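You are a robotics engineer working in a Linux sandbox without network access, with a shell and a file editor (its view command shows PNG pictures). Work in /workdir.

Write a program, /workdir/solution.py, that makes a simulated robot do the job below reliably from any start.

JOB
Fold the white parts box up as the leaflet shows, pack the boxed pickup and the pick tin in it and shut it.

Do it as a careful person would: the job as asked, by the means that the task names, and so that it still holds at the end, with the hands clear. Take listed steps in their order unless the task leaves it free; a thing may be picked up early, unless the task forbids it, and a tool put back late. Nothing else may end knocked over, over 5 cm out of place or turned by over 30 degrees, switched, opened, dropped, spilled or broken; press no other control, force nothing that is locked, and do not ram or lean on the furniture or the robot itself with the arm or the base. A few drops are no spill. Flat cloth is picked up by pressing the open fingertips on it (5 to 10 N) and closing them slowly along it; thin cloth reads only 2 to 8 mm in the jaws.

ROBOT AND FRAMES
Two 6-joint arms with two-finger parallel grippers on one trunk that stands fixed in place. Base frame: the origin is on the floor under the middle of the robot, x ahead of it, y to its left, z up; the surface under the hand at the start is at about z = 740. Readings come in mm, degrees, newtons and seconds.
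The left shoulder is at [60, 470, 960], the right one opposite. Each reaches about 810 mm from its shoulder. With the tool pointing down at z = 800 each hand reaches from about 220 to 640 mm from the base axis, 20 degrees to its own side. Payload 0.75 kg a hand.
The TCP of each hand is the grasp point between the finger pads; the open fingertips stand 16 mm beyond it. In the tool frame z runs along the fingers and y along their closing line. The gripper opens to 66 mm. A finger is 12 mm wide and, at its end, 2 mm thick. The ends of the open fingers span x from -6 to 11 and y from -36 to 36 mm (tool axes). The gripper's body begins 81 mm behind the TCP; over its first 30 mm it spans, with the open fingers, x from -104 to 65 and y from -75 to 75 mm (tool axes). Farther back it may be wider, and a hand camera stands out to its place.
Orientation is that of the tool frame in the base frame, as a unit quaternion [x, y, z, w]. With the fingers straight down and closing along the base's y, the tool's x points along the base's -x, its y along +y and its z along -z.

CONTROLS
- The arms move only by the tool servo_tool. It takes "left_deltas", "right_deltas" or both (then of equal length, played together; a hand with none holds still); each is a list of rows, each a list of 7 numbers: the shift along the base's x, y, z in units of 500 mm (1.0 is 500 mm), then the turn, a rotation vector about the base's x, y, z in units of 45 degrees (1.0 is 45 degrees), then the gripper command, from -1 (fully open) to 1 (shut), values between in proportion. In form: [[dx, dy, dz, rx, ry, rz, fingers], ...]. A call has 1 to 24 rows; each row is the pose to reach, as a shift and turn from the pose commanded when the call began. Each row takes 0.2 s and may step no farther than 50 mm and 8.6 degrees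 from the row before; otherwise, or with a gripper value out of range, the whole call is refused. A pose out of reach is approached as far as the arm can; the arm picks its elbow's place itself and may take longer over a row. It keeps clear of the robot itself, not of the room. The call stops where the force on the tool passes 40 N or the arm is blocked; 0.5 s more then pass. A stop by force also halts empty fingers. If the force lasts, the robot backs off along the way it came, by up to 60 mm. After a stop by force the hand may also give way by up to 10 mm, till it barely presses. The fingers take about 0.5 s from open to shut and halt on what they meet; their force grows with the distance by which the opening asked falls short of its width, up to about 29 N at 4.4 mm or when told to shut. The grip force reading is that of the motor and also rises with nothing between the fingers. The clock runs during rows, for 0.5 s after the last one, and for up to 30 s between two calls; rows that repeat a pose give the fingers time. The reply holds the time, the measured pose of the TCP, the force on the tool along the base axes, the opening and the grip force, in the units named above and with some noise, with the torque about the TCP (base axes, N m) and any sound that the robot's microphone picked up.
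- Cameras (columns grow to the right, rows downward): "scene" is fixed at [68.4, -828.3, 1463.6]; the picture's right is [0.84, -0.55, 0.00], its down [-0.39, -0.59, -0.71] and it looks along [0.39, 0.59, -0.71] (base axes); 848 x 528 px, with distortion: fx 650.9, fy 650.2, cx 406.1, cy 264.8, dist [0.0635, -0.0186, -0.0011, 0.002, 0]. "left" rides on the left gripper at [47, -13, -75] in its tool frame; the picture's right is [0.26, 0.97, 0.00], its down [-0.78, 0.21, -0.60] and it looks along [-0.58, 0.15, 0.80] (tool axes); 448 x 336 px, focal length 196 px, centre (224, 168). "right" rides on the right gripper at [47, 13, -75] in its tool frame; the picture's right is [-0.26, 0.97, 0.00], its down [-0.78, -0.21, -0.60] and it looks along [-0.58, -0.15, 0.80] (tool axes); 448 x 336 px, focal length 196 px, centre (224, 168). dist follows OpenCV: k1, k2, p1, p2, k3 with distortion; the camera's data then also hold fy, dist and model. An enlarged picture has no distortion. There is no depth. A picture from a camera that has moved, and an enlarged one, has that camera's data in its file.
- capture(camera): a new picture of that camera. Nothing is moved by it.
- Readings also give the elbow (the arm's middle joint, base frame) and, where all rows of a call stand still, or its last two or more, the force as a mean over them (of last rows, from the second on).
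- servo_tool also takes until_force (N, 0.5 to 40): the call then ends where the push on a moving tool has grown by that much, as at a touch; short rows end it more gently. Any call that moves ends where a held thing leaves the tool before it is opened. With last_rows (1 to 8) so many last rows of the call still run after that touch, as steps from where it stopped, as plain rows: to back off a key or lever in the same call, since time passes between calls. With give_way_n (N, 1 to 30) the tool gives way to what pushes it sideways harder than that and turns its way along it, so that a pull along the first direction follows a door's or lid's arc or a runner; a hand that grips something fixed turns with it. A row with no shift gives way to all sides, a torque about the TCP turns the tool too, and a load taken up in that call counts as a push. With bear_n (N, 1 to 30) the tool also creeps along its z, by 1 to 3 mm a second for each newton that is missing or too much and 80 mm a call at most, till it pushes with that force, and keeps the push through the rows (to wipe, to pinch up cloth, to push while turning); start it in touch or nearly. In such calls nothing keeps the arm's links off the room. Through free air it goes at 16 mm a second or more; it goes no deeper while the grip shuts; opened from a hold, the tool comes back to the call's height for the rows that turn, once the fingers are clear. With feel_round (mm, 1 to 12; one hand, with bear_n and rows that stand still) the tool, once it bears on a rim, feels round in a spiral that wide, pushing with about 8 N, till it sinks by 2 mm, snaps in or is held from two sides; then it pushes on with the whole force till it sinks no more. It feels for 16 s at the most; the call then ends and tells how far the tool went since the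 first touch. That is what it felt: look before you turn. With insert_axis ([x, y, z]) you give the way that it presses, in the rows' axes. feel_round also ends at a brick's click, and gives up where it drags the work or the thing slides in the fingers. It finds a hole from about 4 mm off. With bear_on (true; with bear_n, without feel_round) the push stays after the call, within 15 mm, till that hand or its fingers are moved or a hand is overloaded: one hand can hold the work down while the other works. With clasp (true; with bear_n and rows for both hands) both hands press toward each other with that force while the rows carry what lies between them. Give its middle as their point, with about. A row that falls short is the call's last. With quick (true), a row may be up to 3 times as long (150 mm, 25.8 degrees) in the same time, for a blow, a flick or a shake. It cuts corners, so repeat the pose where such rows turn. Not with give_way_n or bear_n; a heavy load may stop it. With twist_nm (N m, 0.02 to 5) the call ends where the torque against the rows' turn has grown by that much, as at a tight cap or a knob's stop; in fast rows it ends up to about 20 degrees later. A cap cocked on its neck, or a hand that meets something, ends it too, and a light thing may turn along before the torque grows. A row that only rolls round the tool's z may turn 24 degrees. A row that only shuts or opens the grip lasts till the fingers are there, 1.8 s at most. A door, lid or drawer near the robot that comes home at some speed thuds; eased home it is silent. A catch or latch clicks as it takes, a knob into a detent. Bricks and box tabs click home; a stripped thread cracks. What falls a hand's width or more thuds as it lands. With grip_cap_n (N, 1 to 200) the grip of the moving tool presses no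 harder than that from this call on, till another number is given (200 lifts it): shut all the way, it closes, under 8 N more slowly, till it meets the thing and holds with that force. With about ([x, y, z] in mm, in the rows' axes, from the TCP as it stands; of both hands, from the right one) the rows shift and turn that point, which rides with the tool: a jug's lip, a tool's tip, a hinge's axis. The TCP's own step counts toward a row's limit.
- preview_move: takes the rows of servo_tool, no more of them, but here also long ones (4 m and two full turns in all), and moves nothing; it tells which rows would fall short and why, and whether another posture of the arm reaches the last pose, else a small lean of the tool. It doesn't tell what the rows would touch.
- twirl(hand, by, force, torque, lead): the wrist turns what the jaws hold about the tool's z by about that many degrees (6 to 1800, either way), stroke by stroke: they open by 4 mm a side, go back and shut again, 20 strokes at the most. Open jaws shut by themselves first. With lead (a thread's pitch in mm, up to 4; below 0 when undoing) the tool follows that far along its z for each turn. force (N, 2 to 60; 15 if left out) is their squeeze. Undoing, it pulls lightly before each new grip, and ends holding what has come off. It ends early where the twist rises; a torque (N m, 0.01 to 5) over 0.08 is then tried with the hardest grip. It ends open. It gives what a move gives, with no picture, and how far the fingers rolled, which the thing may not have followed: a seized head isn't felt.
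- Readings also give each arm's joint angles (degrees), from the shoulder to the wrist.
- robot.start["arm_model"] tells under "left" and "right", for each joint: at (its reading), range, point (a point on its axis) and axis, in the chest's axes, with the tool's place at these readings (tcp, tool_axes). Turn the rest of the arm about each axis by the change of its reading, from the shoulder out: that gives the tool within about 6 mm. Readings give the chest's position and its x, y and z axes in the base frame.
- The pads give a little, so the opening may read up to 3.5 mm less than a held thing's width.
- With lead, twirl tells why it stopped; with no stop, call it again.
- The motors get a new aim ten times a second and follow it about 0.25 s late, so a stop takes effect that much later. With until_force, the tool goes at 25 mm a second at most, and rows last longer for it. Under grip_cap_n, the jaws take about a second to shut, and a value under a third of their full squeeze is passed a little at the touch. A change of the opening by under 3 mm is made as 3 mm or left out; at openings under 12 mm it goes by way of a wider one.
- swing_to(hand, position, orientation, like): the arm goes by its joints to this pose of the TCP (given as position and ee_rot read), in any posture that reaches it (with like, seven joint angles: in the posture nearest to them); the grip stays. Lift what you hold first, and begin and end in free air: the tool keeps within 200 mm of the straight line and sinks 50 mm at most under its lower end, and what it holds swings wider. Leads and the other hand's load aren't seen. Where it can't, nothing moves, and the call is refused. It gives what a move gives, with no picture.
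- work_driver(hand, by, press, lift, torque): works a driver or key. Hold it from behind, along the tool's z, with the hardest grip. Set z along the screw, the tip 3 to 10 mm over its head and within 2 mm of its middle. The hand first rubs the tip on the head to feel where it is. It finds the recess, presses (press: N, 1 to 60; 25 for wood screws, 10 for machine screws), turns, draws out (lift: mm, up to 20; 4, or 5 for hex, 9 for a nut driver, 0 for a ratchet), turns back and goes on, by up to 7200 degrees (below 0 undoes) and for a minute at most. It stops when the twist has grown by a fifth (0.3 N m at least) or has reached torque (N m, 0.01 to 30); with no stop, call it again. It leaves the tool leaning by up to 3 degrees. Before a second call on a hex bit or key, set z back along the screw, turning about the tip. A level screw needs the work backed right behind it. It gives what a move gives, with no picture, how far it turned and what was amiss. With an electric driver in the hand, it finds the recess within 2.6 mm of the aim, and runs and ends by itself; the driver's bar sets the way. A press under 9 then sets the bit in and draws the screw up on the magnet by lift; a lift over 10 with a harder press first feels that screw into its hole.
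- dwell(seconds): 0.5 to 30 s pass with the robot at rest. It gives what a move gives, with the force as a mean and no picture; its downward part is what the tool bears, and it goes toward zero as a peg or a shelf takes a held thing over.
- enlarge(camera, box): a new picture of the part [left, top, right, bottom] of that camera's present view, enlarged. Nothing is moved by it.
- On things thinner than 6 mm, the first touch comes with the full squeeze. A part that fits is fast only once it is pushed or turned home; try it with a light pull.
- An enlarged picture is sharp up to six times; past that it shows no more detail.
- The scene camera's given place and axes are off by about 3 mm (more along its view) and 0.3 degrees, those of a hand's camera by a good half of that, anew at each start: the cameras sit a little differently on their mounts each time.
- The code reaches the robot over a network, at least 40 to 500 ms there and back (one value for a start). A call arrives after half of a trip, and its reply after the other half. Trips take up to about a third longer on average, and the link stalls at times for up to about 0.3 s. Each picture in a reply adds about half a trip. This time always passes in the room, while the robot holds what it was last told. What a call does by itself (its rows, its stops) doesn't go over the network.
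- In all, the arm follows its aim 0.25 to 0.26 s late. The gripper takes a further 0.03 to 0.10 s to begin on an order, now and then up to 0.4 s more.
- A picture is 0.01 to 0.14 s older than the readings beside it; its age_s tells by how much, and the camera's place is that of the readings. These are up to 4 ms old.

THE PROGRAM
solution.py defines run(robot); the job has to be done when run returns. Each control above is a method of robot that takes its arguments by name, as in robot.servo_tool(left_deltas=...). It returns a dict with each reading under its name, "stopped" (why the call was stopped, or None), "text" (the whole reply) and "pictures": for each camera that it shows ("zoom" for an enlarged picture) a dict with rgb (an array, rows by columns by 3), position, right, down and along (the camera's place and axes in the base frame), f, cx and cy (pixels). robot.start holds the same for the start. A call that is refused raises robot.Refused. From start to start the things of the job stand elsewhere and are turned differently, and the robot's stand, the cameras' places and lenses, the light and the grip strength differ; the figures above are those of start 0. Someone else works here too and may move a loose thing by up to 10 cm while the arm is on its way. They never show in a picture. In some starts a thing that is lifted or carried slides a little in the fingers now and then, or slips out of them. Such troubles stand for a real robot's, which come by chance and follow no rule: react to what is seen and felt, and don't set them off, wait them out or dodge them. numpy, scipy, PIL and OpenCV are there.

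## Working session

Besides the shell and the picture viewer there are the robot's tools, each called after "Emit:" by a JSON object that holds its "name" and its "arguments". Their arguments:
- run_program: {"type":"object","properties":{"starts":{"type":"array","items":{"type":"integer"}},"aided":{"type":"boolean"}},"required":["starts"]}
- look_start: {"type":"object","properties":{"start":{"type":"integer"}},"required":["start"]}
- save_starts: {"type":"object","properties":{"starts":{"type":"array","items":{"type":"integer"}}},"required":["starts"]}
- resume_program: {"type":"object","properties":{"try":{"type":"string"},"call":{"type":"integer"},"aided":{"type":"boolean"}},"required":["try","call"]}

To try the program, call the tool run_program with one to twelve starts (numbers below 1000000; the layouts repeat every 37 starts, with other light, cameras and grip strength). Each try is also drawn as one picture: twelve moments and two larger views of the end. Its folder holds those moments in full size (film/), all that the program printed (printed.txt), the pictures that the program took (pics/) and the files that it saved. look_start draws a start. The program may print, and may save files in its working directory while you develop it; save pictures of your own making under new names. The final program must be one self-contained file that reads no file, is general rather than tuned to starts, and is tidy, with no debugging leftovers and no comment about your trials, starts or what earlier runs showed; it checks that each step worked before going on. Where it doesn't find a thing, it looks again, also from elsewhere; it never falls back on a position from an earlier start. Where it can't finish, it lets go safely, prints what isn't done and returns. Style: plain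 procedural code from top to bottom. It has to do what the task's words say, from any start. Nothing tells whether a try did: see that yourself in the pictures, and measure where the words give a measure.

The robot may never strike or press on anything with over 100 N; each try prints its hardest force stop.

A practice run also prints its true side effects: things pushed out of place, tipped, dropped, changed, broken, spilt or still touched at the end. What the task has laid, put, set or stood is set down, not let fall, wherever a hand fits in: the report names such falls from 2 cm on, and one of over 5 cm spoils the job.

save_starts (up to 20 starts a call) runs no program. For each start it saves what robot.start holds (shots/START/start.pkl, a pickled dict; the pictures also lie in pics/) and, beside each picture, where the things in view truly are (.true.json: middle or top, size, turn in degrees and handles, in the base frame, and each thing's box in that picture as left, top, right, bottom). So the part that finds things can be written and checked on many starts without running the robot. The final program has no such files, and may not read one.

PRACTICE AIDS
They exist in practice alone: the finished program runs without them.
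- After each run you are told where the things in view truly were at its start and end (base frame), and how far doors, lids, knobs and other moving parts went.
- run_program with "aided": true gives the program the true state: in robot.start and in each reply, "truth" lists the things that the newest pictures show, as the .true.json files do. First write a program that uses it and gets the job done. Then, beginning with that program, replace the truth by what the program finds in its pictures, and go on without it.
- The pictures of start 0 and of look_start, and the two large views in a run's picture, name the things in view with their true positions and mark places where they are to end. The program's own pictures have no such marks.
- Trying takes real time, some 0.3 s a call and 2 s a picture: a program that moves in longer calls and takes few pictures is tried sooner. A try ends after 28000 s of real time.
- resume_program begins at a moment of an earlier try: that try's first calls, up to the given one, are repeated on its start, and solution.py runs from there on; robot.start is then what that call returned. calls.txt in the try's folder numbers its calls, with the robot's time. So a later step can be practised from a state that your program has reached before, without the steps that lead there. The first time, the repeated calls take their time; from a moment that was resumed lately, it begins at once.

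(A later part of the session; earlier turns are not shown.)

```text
Trying to close the front wall: the box is not where it was.
Not done: close the front wall, raise the near wing, raise the far wing, raise the flap, pack the box, shut the lid

start 79: the program ran to its end; ended at 1836 s after 768 calls; force stops 1, the hardest at 40 N; side effects: none; picture: runs/080_start79/film.png
truly, at the start (base frame, mm): white parts box middle [448.0, -93.0, 741.0], turned 163.0 degrees; boxed pickup middle [469.0, 239.0, 750.0], turned 166.0 degrees; white parts box inside top [448.0, -95.0, 743.0], turned 163.0 degrees; pick tin middle [315.0, 116.0, 749.0], turned 7.0 degrees; white parts box right side middle [341.0, -60.0, 741.0], turned to 0.0 degrees (shut 90.0, open 0.0); white parts box right back ear middle [310.0, -162.0, 741.0], turned to 0.0 degrees (shut 90.0, open 0.0); white parts box right front ear middle [374.0, 43.0, 741.0], turned to -0.0 degrees (shut 90.0, open 0.0); white parts box back wall middle [416.0, -196.0, 741.0], turned to -0.0 degrees (shut 90.0, open 0.0); white parts box right lid wing middle [288.0, -266.0, 741.0], turned to 0.0 degrees (shut 90.0, open 0.0); white parts box inner wall middle [498.0, 64.0, 741.0], turned to -0.0 degrees (shut 90.0, open 0.0); white parts box wall top middle [489.0, 36.0, 741.0], turned to -0.0 degrees (shut 90.0, open 0.0); white parts box front wall middle [480.0, 9.0, 741.0], turned to -0.0 degrees (shut 90.0, open 0.0); white parts box lid middle [386.0, -293.0, 741.0], turned to 0.0 degrees (shut 90.0, open 0.0); green power plug middle [433.0, 388.0, 745.0], turned -90.0 degrees; green power lead middle [340.0, 421.0, 743.0]; white parts box left side middle [555.0, -127.0,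 741.0], turned to 0.0 degrees (shut 90.0, open 0.0)
truly, at the end (base frame, mm): white parts box middle [390.0, -27.0, 742.0], turned 177.0 degrees; boxed pickup middle [469.0, 239.0, 750.0], turned 166.0 degrees; white parts box inside top [390.0, -29.0, 743.0], turned 177.0 degrees; pick tin middle [325.0, 228.0, 749.0], turned 67.0 degrees; green power lead middle [340.0, 421.0, 743.0]; bush nut middle [291.0, -555.0, 753.0], turned -90.0 degrees; red jack plug middle [423.0, 527.0, 747.0], turned -90.0 degrees; green power plug middle [433.0, 452.0, 745.0], turned -90.0 degrees; green power plug middle [433.0, 388.0, 745.0], turned -90.0 degrees; bush nut middle [291.0, -597.0, 753.0], turned -90.0 degrees; white parts box lid flap middle [373.0, -333.0, 746.0], turned to 0.4 degrees (shut 90.0, open 0.0); bush nut middle [291.0, -639.0, 753.0], turned -90.0 degrees; peg board middle [274.0, -660.0, 749.0], turned -90.0 degrees; white parts box right lid wing middle [277.0, -233.0, 744.0], turned to 0.6 degrees (shut 90.0, open 0.0); white parts box lid middle [378.0, -236.0, 744.0], turned to -1.0 degrees (shut 90.0, open 0.0); white parts box left lid wing middle [480.0, -245.0, 745.0], turned to 1.1 degrees (shut 90.0, open 0.0)
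truly, parts that move: white parts box right side turns from 90 (shut) to 0 (open) degrees: 0 at the start, 0 to 159.4 on the way, 91.5 at the end; white parts box right back ear turns from 90 (shut) to 0 (open) degrees: 0 at the start, -64.4 to 172 on the way, 95.1 at the end; white parts box right front ear turns from 90 (shut) to 0 (open) degrees: -0 at the start, -64.2 to 172 on the way, 89.4 at the end; white parts box back wall turns from 90 (shut) to 0 (open) degrees: -0 at the start, -0.2 to 15.2 on the way, 1.8 at the end; white parts box right lid wing turns from 90 (shut) to 0 (open) degrees: 0 at the start, 0 to 0.8 on the way, 0.6 at the end; white parts box inner wall turns from 90 (shut) to 0 (open) degrees: -0 at the start, -0.1 to 122.7 on the way, 72.3 at the end; white parts box wall top turns from 90 (shut) to 0 (open) degrees: -0 at the start, -1.4 to 60.9 on the way, 34.3 at the end; white parts box front wall turns from 90 (shut) to 0 (open) degrees: -0 at the start, -0.2 to 90.6 on the way, 52.2 at the end
Trying to close the front wall: the left hand was stopped on its way.
Trying to close the front wall: the left hand meets something on its way.
Trying to close the front wall: the tabs do not click home.
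Trying to close the front wall: the box is not where it was.
Not done: close the front wall, raise the near wing, raise the far wing, raise the flap, pack the box, shut the lid

start 32: the program ran to its end; ended at 2216 s after 1023 calls; force stops 0; side effects: none; picture: runs/080_start32/film.png
truly, at the start (base frame, mm): white parts box middle [380.0, -82.0, 741.0], turned -175.0 degrees; boxed pickup middle [499.0, 181.0, 750.0], turned 1.0 degrees; white parts box inside top [380.0, -84.0, 743.0], turned -175.0 degrees; pick tin middle [324.0, 248.0, 749.0], turned -24.0 degrees; white parts box inner wall middle [365.0, 82.0, 741.0], turned to -0.0 degrees (shut 90.0, open 0.0); green power plug middle [433.0, 338.0, 745.0], turned -90.0 degrees; white parts box wall top middle [368.0, 54.0, 741.0], turned to -0.0 degrees (shut 90.0, open 0.0); green power lead middle [340.0, 371.0, 743.0]; white parts box front wall middle [370.0, 25.0, 741.0], turned to -0.0 degrees (shut 90.0, open 0.0); white parts box right side middle [268.0, -92.0, 741.0], turned to -0.0 degrees (shut 90.0, open 0.0); green power plug middle [433.0, 402.0, 745.0], turned -90.0 degrees; white parts box left front ear middle [482.0, 35.0, 741.0], turned to -0.0 degrees (shut 90.0, open 0.0); white parts box right front ear middle [259.0, 15.0, 741.0], turned to -0.0 degrees (shut 90.0, open 0.0); white parts box right back ear middle [278.0, -199.0, 741.0], turned to 0.0 degrees (shut 90.0, open 0.0); white parts box back wall middle [390.0, -189.0, 741.0], turned to -0.0 degrees (shut 90.0, open 0.0); red jack plug middle [423.0, 477.0, 747.0], turned -90.0 degrees
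truly, at the end (base frame, mm): white parts box middle [397.0, -38.0, 741.0], turned 178.0 degrees; white parts box inside top [397.0, -40.0, 743.0], turned 178.0 degrees; bush nut middle [291.0, -605.0, 753.0], turned -90.0 degrees; bush nut middle [291.0, -647.0, 753.0], turned -90.0 degrees; green power lead middle [340.0, 371.0, 743.0]; red jack plug middle [423.0, 477.0, 747.0], turned -90.0 degrees; bush nut middle [291.0, -689.0, 753.0], turned -90.0 degrees; green power plug middle [433.0, 402.0, 745.0], turned -90.0 degrees; peg board middle [274.0, -710.0, 749.0], turned -90.0 degrees; green power plug middle [433.0, 338.0, 745.0], turned -90.0 degrees; machine head middle [277.0, -883.0, 759.0], turned 90.0 degrees; machine head middle [277.0, -938.0, 759.0], turned 90.0 degrees
truly, parts that move: white parts box inner wall turns from 90 (shut) to 0 (open) degrees: -0 at the start, -0.1 to 110.7 on the way, 87.8 at the end; white parts box wall top turns from 90 (shut) to 0 (open) degrees: -0 at the start, -0 to 97.6 on the way, 91.4 at the end; white parts box front wall turns from 90 (shut) to 0 (open) degrees: -0 at the start, -0.2 to 90.5 on the way, 89.4 at the end; white parts box right side turns from 90 (shut) to 0 (open) degrees: -0 at the start, -0 to 158.9 on the way, 89.7 at the end; white parts box left front ear turns from 90 (shut) to 0 (open) degrees: -0 at the start, -48.5 to 172 on the way, 89.6 at the end; white parts box right front ear turns from 90 (shut) to 0 (open) degrees: -0 at the start, -62 to 172 on the way, 89.6 at the end; white parts box right back ear turns from 90 (shut) to 0 (open) degrees: 0 at the start, -62.3 to 172 on the way, 89.5 at the end; white parts box back wall turns from 90 (shut) to 0 (open) degrees: -0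 at the start, -0.8 to 90.6 on the way, 87.7 at the end
The box is folded, packed and shut.

start 98: the program ran to its end; ended at 1939 s after 881 calls; force stops 0; side effects: none; picture: runs/080_start98/film.png
truly, at the start (base frame, mm): white parts box middle [324.0, -196.0, 741.0], turned 178.0 degrees; boxed pickup middle [340.0, 98.0, 750.0], turned -65.0 degrees; white parts box inside top [324.0, -198.0, 743.0], turned 178.0 degrees; pick tin middle [422.0, 219.0, 749.0], turned 151.0 degrees; green power plug middle [383.0, 288.0, 745.0], turned -90.0 degrees; white parts box inner wall middle [329.0, -31.0, 741.0], turned to -0.0 degrees (shut 90.0, open 0.0); white parts box wall top middle [328.0, -60.0, 741.0], turned to -0.0 degrees (shut 90.0, open 0.0); green power lead middle [290.0, 321.0, 743.0]; green power plug middle [383.0, 352.0, 745.0], turned -90.0 degrees; white parts box left front ear middle [439.0, -92.0, 741.0], turned to -0.0 degrees (shut 90.0, open 0.0); white parts box front wall middle [327.0, -89.0, 741.0], turned to -0.0 degrees (shut 90.0, open 0.0); white parts box right side middle [212.0, -193.0, 741.0], turned to -0.0 degrees (shut 90.0, open 0.0); white parts box back wall middle [321.0, -303.0, 741.0], turned to -0.0 degrees (shut 90.0, open 0.0); white parts box right front ear middle [215.0, -85.0, 741.0], turned to -0.0 degrees (shut 90.0, open 0.0); white parts box left side middle [436.0, -199.0, 741.0], turned to 0.0 degrees (shut 90.0, open 0.0); white parts box right back ear middle [209.0, -300.0, 741.0], turned to 0.0 degrees (shut 90.0, open 0.0)
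truly, at the end (base frame, mm): white parts box middle [397.0, -44.0, 741.0], turned 180.0 degrees; white parts box inside top [397.0, -46.0, 743.0], turned 180.0 degrees; red jack plug middle [373.0, 427.0, 747.0], turned -90.0 degrees; bush nut middle [241.0, -697.0, 753.0], turned -90.0 degrees; bush nut middle [241.0, -739.0, 753.0], turned -90.0 degrees; peg board middle [224.0, -760.0, 749.0], turned -90.0 degrees; bush nut middle [241.0, -655.0, 753.0], turned -90.0 degrees; green power plug middle [383.0, 352.0, 745.0], turned -90.0 degrees; green power lead middle [290.0, 321.0, 743.0]; green power plug middle [383.0, 288.0, 745.0], turned -90.0 degrees; machine head middle [227.0, -933.0, 759.0], turned 90.0 degrees; machine head middle [227.0, -988.0, 759.0], turned 90.0 degrees; machine head middle [227.0, -1043.0, 759.0], turned 90.0 degrees; wiring chart middle [685.0, 600.0, 873.0], turned -90.0 degrees
truly, parts that move: white parts box inner wall turns from 90 (shut) to 0 (open) degrees: -0 at the start, -0.1 to 109.6 on the way, 88.1 at the end; white parts box wall top turns from 90 (shut) to 0 (open) degrees: -0 at the start, -0 to 96.1 on the way, 91.1 at the end; white parts box left front ear turns from 90 (shut) to 0 (open) degrees: -0 at the start, -69.2 to 172 on the way, 89.6 at the end; white parts box front wall turns from 90 (shut) to 0 (open) degrees: -0 at the start, -0.2 to 90 on the way, 89.5 at the end; white parts box right side turns from 90 (shut) to 0 (open) degrees: -0 at the start, -0 to 157.9 on the way, 91.1 at the end; white parts box back wall turns from 90 (shut) to 0 (open) degrees: -0 at the start, -0.3 to 90.6 on the way, 87.7 at the end; white parts box right front ear turns from 90 (shut) to 0 (open) degrees: -0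 at the start, -58.8 to 172 on the way, 89.6 at the end; white parts box left side turns from 90 (shut) to 0 (open) degrees: 0 at the start, 0 to 160.6 on the way, 91.2 at the end
The box is folded, packed and shut.

start 104: the program ran to its end; ended at 2068 s after 866 calls; force stops 0; side effects: none; picture: runs/080_start104/film.png
truly, at the start (base frame, mm): white parts box middle [370.0, -53.0, 741.0], turned -20.0 degrees; boxed pickup middle [490.0, 355.0, 750.0], turned 97.0 degrees; white parts box inside top [370.0, -52.0, 743.0], turned -20.0 degrees; pick tin middle [357.0, 333.0, 749.0], turned 160.0 degrees; green power plug middle [433.0, 438.0, 745.0], turned -90.0 degrees; white parts box lid flap middle [477.0, 234.0, 741.0], turned to 0.0 degrees (shut 90.0, open 0.0); green power lead middle [340.0, 471.0, 743.0]; green power plug middle [433.0, 502.0, 745.0], turned -90.0 degrees; white parts box left lid wing middle [349.0, 181.0, 741.0], turned to 0.0 degrees (shut 90.0, open 0.0); white parts box lid middle [443.0, 143.0, 741.0], turned to 0.0 degrees (shut 90.0, open 0.0); white parts box left side middle [265.0, -14.0, 741.0], turned to 0.0 degrees (shut 90.0, open 0.0); white parts box left front ear middle [227.0, -115.0, 741.0], turned to -0.0 degrees (shut 90.0, open 0.0); red jack plug middle [423.0, 577.0, 747.0], turned -90.0 degrees; white parts box left back ear middle [302.0, 86.0, 741.0], turned to 0.0 degrees (shut 90.0, open 0.0); white parts box front wall middle [332.0, -154.0, 741.0], turned to -0.0 degrees (shut 90.0, open 0.0); white parts box right lid wing middle [539.0, 110.0, 741.0], turned to 0.0 degrees (shut 90.0, open 0.0)
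truly, at the end (base frame, mm): white parts box middle [397.0, -41.0, 741.0], turned 180.0 degrees; boxed pickup middle [361.0, -45.0, 753.0], turned -91.0 degrees; white parts box inside top [397.0, -43.0, 743.0], turned 180.0 degrees; bush nut middle [291.0, -505.0, 753.0], turned -90.0 degrees; green power lead middle [340.0, 471.0, 743.0]; bush nut middle [291.0, -547.0, 753.0], turned -90.0 degrees; bush nut middle [291.0, -589.0, 753.0], turned -90.0 degrees; green power plug middle [433.0, 502.0, 745.0], turned -90.0 degrees; green power plug middle [433.0, 438.0, 745.0], turned -90.0 degrees; peg board middle [274.0, -610.0, 749.0], turned -90.0 degrees; red jack plug middle [423.0, 577.0, 747.0], turned -90.0 degrees; machine head middle [276.0, -783.0, 759.0], turned 90.0 degrees; white parts box back wall middle [397.0, -123.0, 767.0], turned to 87.7 degrees (shut 90.0, open 0.0)
truly, parts that move: white parts box lid flap turns from 90 (shut) to 0 (open) degrees: 0 at the start, 0 to 109.7 on the way, 84.9 at the end; white parts box left lid wing turns from 90 (shut) to 0 (open) degrees: 0 at the start, 0 to 171.4 on the way, 90.6 at the end; white parts box lid turns from 90 (shut) to 0 (open) degrees: 0 at the start, -0.3 to 94.8 on the way, 94.8 at the end; white parts box left side turns from 90 (shut) to 0 (open) degrees: 0 at the start, 0 to 154.2 on the way, 90.6 at the end; white parts box left front ear turns from 90 (shut) to 0 (open) degrees: -0 at the start, -47 to 172 on the way, 89.6 at the end; white parts box left back ear turns from 90 (shut) to 0 (open) degrees: 0 at the start, -47.3 to 172 on the way, 89.5 at the end; white parts box front wall turns from 90 (shut) to 0 (open) degrees: -0 at the start, -0.2 to 90.6 on the way, 89.4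 at the end; white parts box right lid wing turns from 90 (shut) to 0 (open) degrees: 0 at the start, 0 to 172 on the way, 91.4 at the end
The box is folded, packed and shut.

start 105: the program ran to its end; ended at 1951 s after 876 calls; force stops 0; side effects: none; picture: runs/080_start105/film.png
truly, at the start (base frame, mm): white parts box middle [401.0, -63.0, 741.0], turned 168.0 degrees; boxed pickup middle [548.0, 286.0, 750.0], turned 122.0 degrees; white parts box inside top [400.0, -65.0, 743.0], turned 168.0 degrees; pick tin middle [330.0, 239.0, 749.0], turned 16.0 degrees; white parts box right side middle [291.0, -39.0, 741.0], turned to -0.0 degrees (shut 90.0, open 0.0); white parts box back wall middle [378.0, -168.0, 741.0], turned to -0.0 degrees (shut 90.0, open 0.0); white parts box right back ear middle [268.0, -143.0, 741.0], turned to 0.0 degrees (shut 90.0, open 0.0); white parts box front wall middle [424.0, 42.0, 741.0], turned to -0.0 degrees (shut 90.0, open 0.0); white parts box right front ear middle [314.0, 66.0, 741.0], turned to -0.0 degrees (shut 90.0, open 0.0); white parts box wall top middle [430.0, 70.0, 741.0], turned to -0.0 degrees (shut 90.0, open 0.0); white parts box left side middle [510.0, -87.0, 741.0], turned to 0.0 degrees (shut 90.0, open 0.0); white parts box inner wall middle [436.0, 97.0, 741.0], turned to -0.0 degrees (shut 90.0, open 0.0); green power plug middle [433.0, 438.0, 745.0], turned -90.0 degrees; white parts box left back ear middle [487.0, -192.0, 741.0], turned to 0.0 degrees (shut 90.0, open 0.0); white parts box left front ear middle [533.0, 18.0, 741.0], turned to -0.0 degrees (shut 90.0, open 0.0); white parts box lid middle [356.0, -268.0, 741.0], turned to 0.0 degrees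 (shut 90.0, open 0.0)
truly, at the end (base frame, mm): white parts box middle [402.0, -48.0, 741.0], turned 176.0 degrees; white parts box inside top [401.0, -50.0, 743.0], turned 176.0 degrees; bush nut middle [291.0, -505.0, 753.0], turned -90.0 degrees; green power lead middle [340.0, 471.0, 743.0]; bush nut middle [291.0, -547.0, 753.0], turned -90.0 degrees; bush nut middle [291.0, -589.0, 753.0], turned -90.0 degrees; green power plug middle [433.0, 438.0, 745.0], turned -90.0 degrees; green power plug middle [433.0, 502.0, 745.0], turned -90.0 degrees; peg board middle [274.0, -610.0, 749.0], turned -90.0 degrees; red jack plug middle [423.0, 577.0, 747.0], turned -90.0 degrees; machine head middle [276.0, -783.0, 759.0], turned 90.0 degrees; white parts box back wall middle [396.0, -131.0, 767.0], turned to 87.7 degrees (shut 90.0, open 0.0); machine head middle [276.0, -838.0, 759.0], turned 90.0 degrees
truly, parts that move: white parts box right side turns from 90 (shut) to 0 (open) degrees: -0 at the start, -0 to 159 on the way, 90.9 at the end; white parts box back wall turns from 90 (shut) to 0 (open) degrees: -0 at the start, -0.1 to 90.6 on the way, 87.7 at the end; white parts box right back ear turns from 90 (shut) to 0 (open) degrees: 0 at the start, -63.9 to 172 on the way, 89.5 at the end; white parts box front wall turns from 90 (shut) to 0 (open) degrees: -0 at the start, -0.2 to 90.3 on the way, 89.5 at the end; white parts box right front ear turns from 90 (shut) to 0 (open) degrees: -0 at the start, -63.6 to 172 on the way, 89.6 at the end; white parts box wall top turns from 90 (shut) to 0 (open) degrees: -0 at the start, -0.3 to 97.5 on the way, 91.4 at the end; white parts box left side turns from 90 (shut) to 0 (open) degrees: 0 at the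 start, 0 to 159.2 on the way, 91.2 at the end; white parts box inner wall turns from 90 (shut) to 0 (open) degrees: -0 at the start, -0.2 to 109.4 on the way, 87.8 at the end
The box is folded, packed and shut.

start 110: the program ran to its end; ended at 1847 s after 830 calls; force stops 1, the hardest at 40 N; side effects: none; picture: runs/080_start110/film.png
truly, at the start (base frame, mm): white parts box middle [369.0, -106.0, 741.0], turned -175.0 degrees; boxed pickup middle [416.0, 144.0, 750.0], turned -84.0 degrees; white parts box inside top [369.0, -108.0, 743.0], turned -175.0 degrees; pick tin middle [534.0, 199.0, 749.0], turned 115.0 degrees; white parts box back wall middle [378.0, -213.0, 741.0], turned to -0.0 degrees (shut 90.0, open 0.0); white parts box left back ear middle [489.0, -203.0, 741.0], turned to 0.0 degrees (shut 90.0, open 0.0); white parts box right back ear middle [266.0, -221.0, 741.0], turned to 0.0 degrees (shut 90.0, open 0.0); white parts box lid middle [386.0, -315.0, 741.0], turned to 0.0 degrees (shut 90.0, open 0.0); white parts box left side middle [481.0, -97.0, 741.0], turned to 0.0 degrees (shut 90.0, open 0.0); white parts box right side middle [257.0, -115.0, 741.0], turned to -0.0 degrees (shut 90.0, open 0.0); white parts box left lid wing middle [488.0, -310.0, 741.0], turned to 0.0 degrees (shut 90.0, open 0.0); white parts box right lid wing middle [285.0, -326.0, 741.0], turned to 0.0 degrees (shut 90.0, open 0.0); white parts box front wall middle [360.0, 1.0, 741.0], turned to -0.0 degrees (shut 90.0, open 0.0); white parts box inner wall middle [356.0, 58.0, 741.0], turned to -0.0 degrees (shut 90.0, open 0.0); white parts box wall top middle [358.0, 30.0, 741.0], turned to -0.0 degrees (shut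 90.0, open 0.0); white parts box left front ear middle [472.0, 10.0, 741.0], turned to -0.0 degrees (shut 90.0, open 0.0)
truly, at the end (base frame, mm): white parts box middle [390.0, -34.0, 741.0], turned -179.0 degrees; white parts box inside top [390.0, -35.0, 743.0], turned -179.0 degrees; red jack plug middle [473.0, 427.0, 747.0], turned -90.0 degrees; bush nut middle [341.0, -655.0, 753.0], turned -90.0 degrees; green power lead middle [390.0, 321.0, 743.0]; green power plug middle [483.0, 352.0, 745.0], turned -90.0 degrees; bush nut middle [341.0, -697.0, 753.0], turned -90.0 degrees; green power plug middle [483.0, 288.0, 745.0], turned -90.0 degrees; bush nut middle [341.0, -739.0, 753.0], turned -90.0 degrees; peg board middle [324.0, -760.0, 749.0], turned -90.0 degrees; white parts box back wall middle [392.0, -116.0, 767.0], turned to 87.6 degrees (shut 90.0, open 0.0)
truly, parts that move: white parts box back wall turns from 90 (shut) to 0 (open) degrees: -0 at the start, -0.3 to 90.6 on the way, 87.6 at the end; white parts box left back ear turns from 90 (shut) to 0 (open) degrees: 0 at the start, -47.2 to 172 on the way, 89.7 at the end; white parts box right back ear turns from 90 (shut) to 0 (open) degrees: 0 at the start, -46.4 to 172 on the way, 89.5 at the end; white parts box lid turns from 90 (shut) to 0 (open) degrees: 0 at the start, -0.2 to 93.6 on the way, 93.6 at the end; white parts box left side turns from 90 (shut) to 0 (open) degrees: 0 at the start, 0 to 154.2 on the way, 90.2 at the end; white parts box right side turns from 90 (shut) to 0 (open) degrees: -0 at the start, -0 to 154.1 on the way, 89.6 at the end; white parts box left lid wing turns from 90 (shut) to 0 (open) degrees: 0 at the start, 0 to 169.6 on the way, 89.8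 at the end; white parts box right lid wing turns from 90 (shut) to 0 (open) degrees: 0 at the start, 0 to 172 on the way, 90.6 at the end
The box is folded, packed and shut.
```

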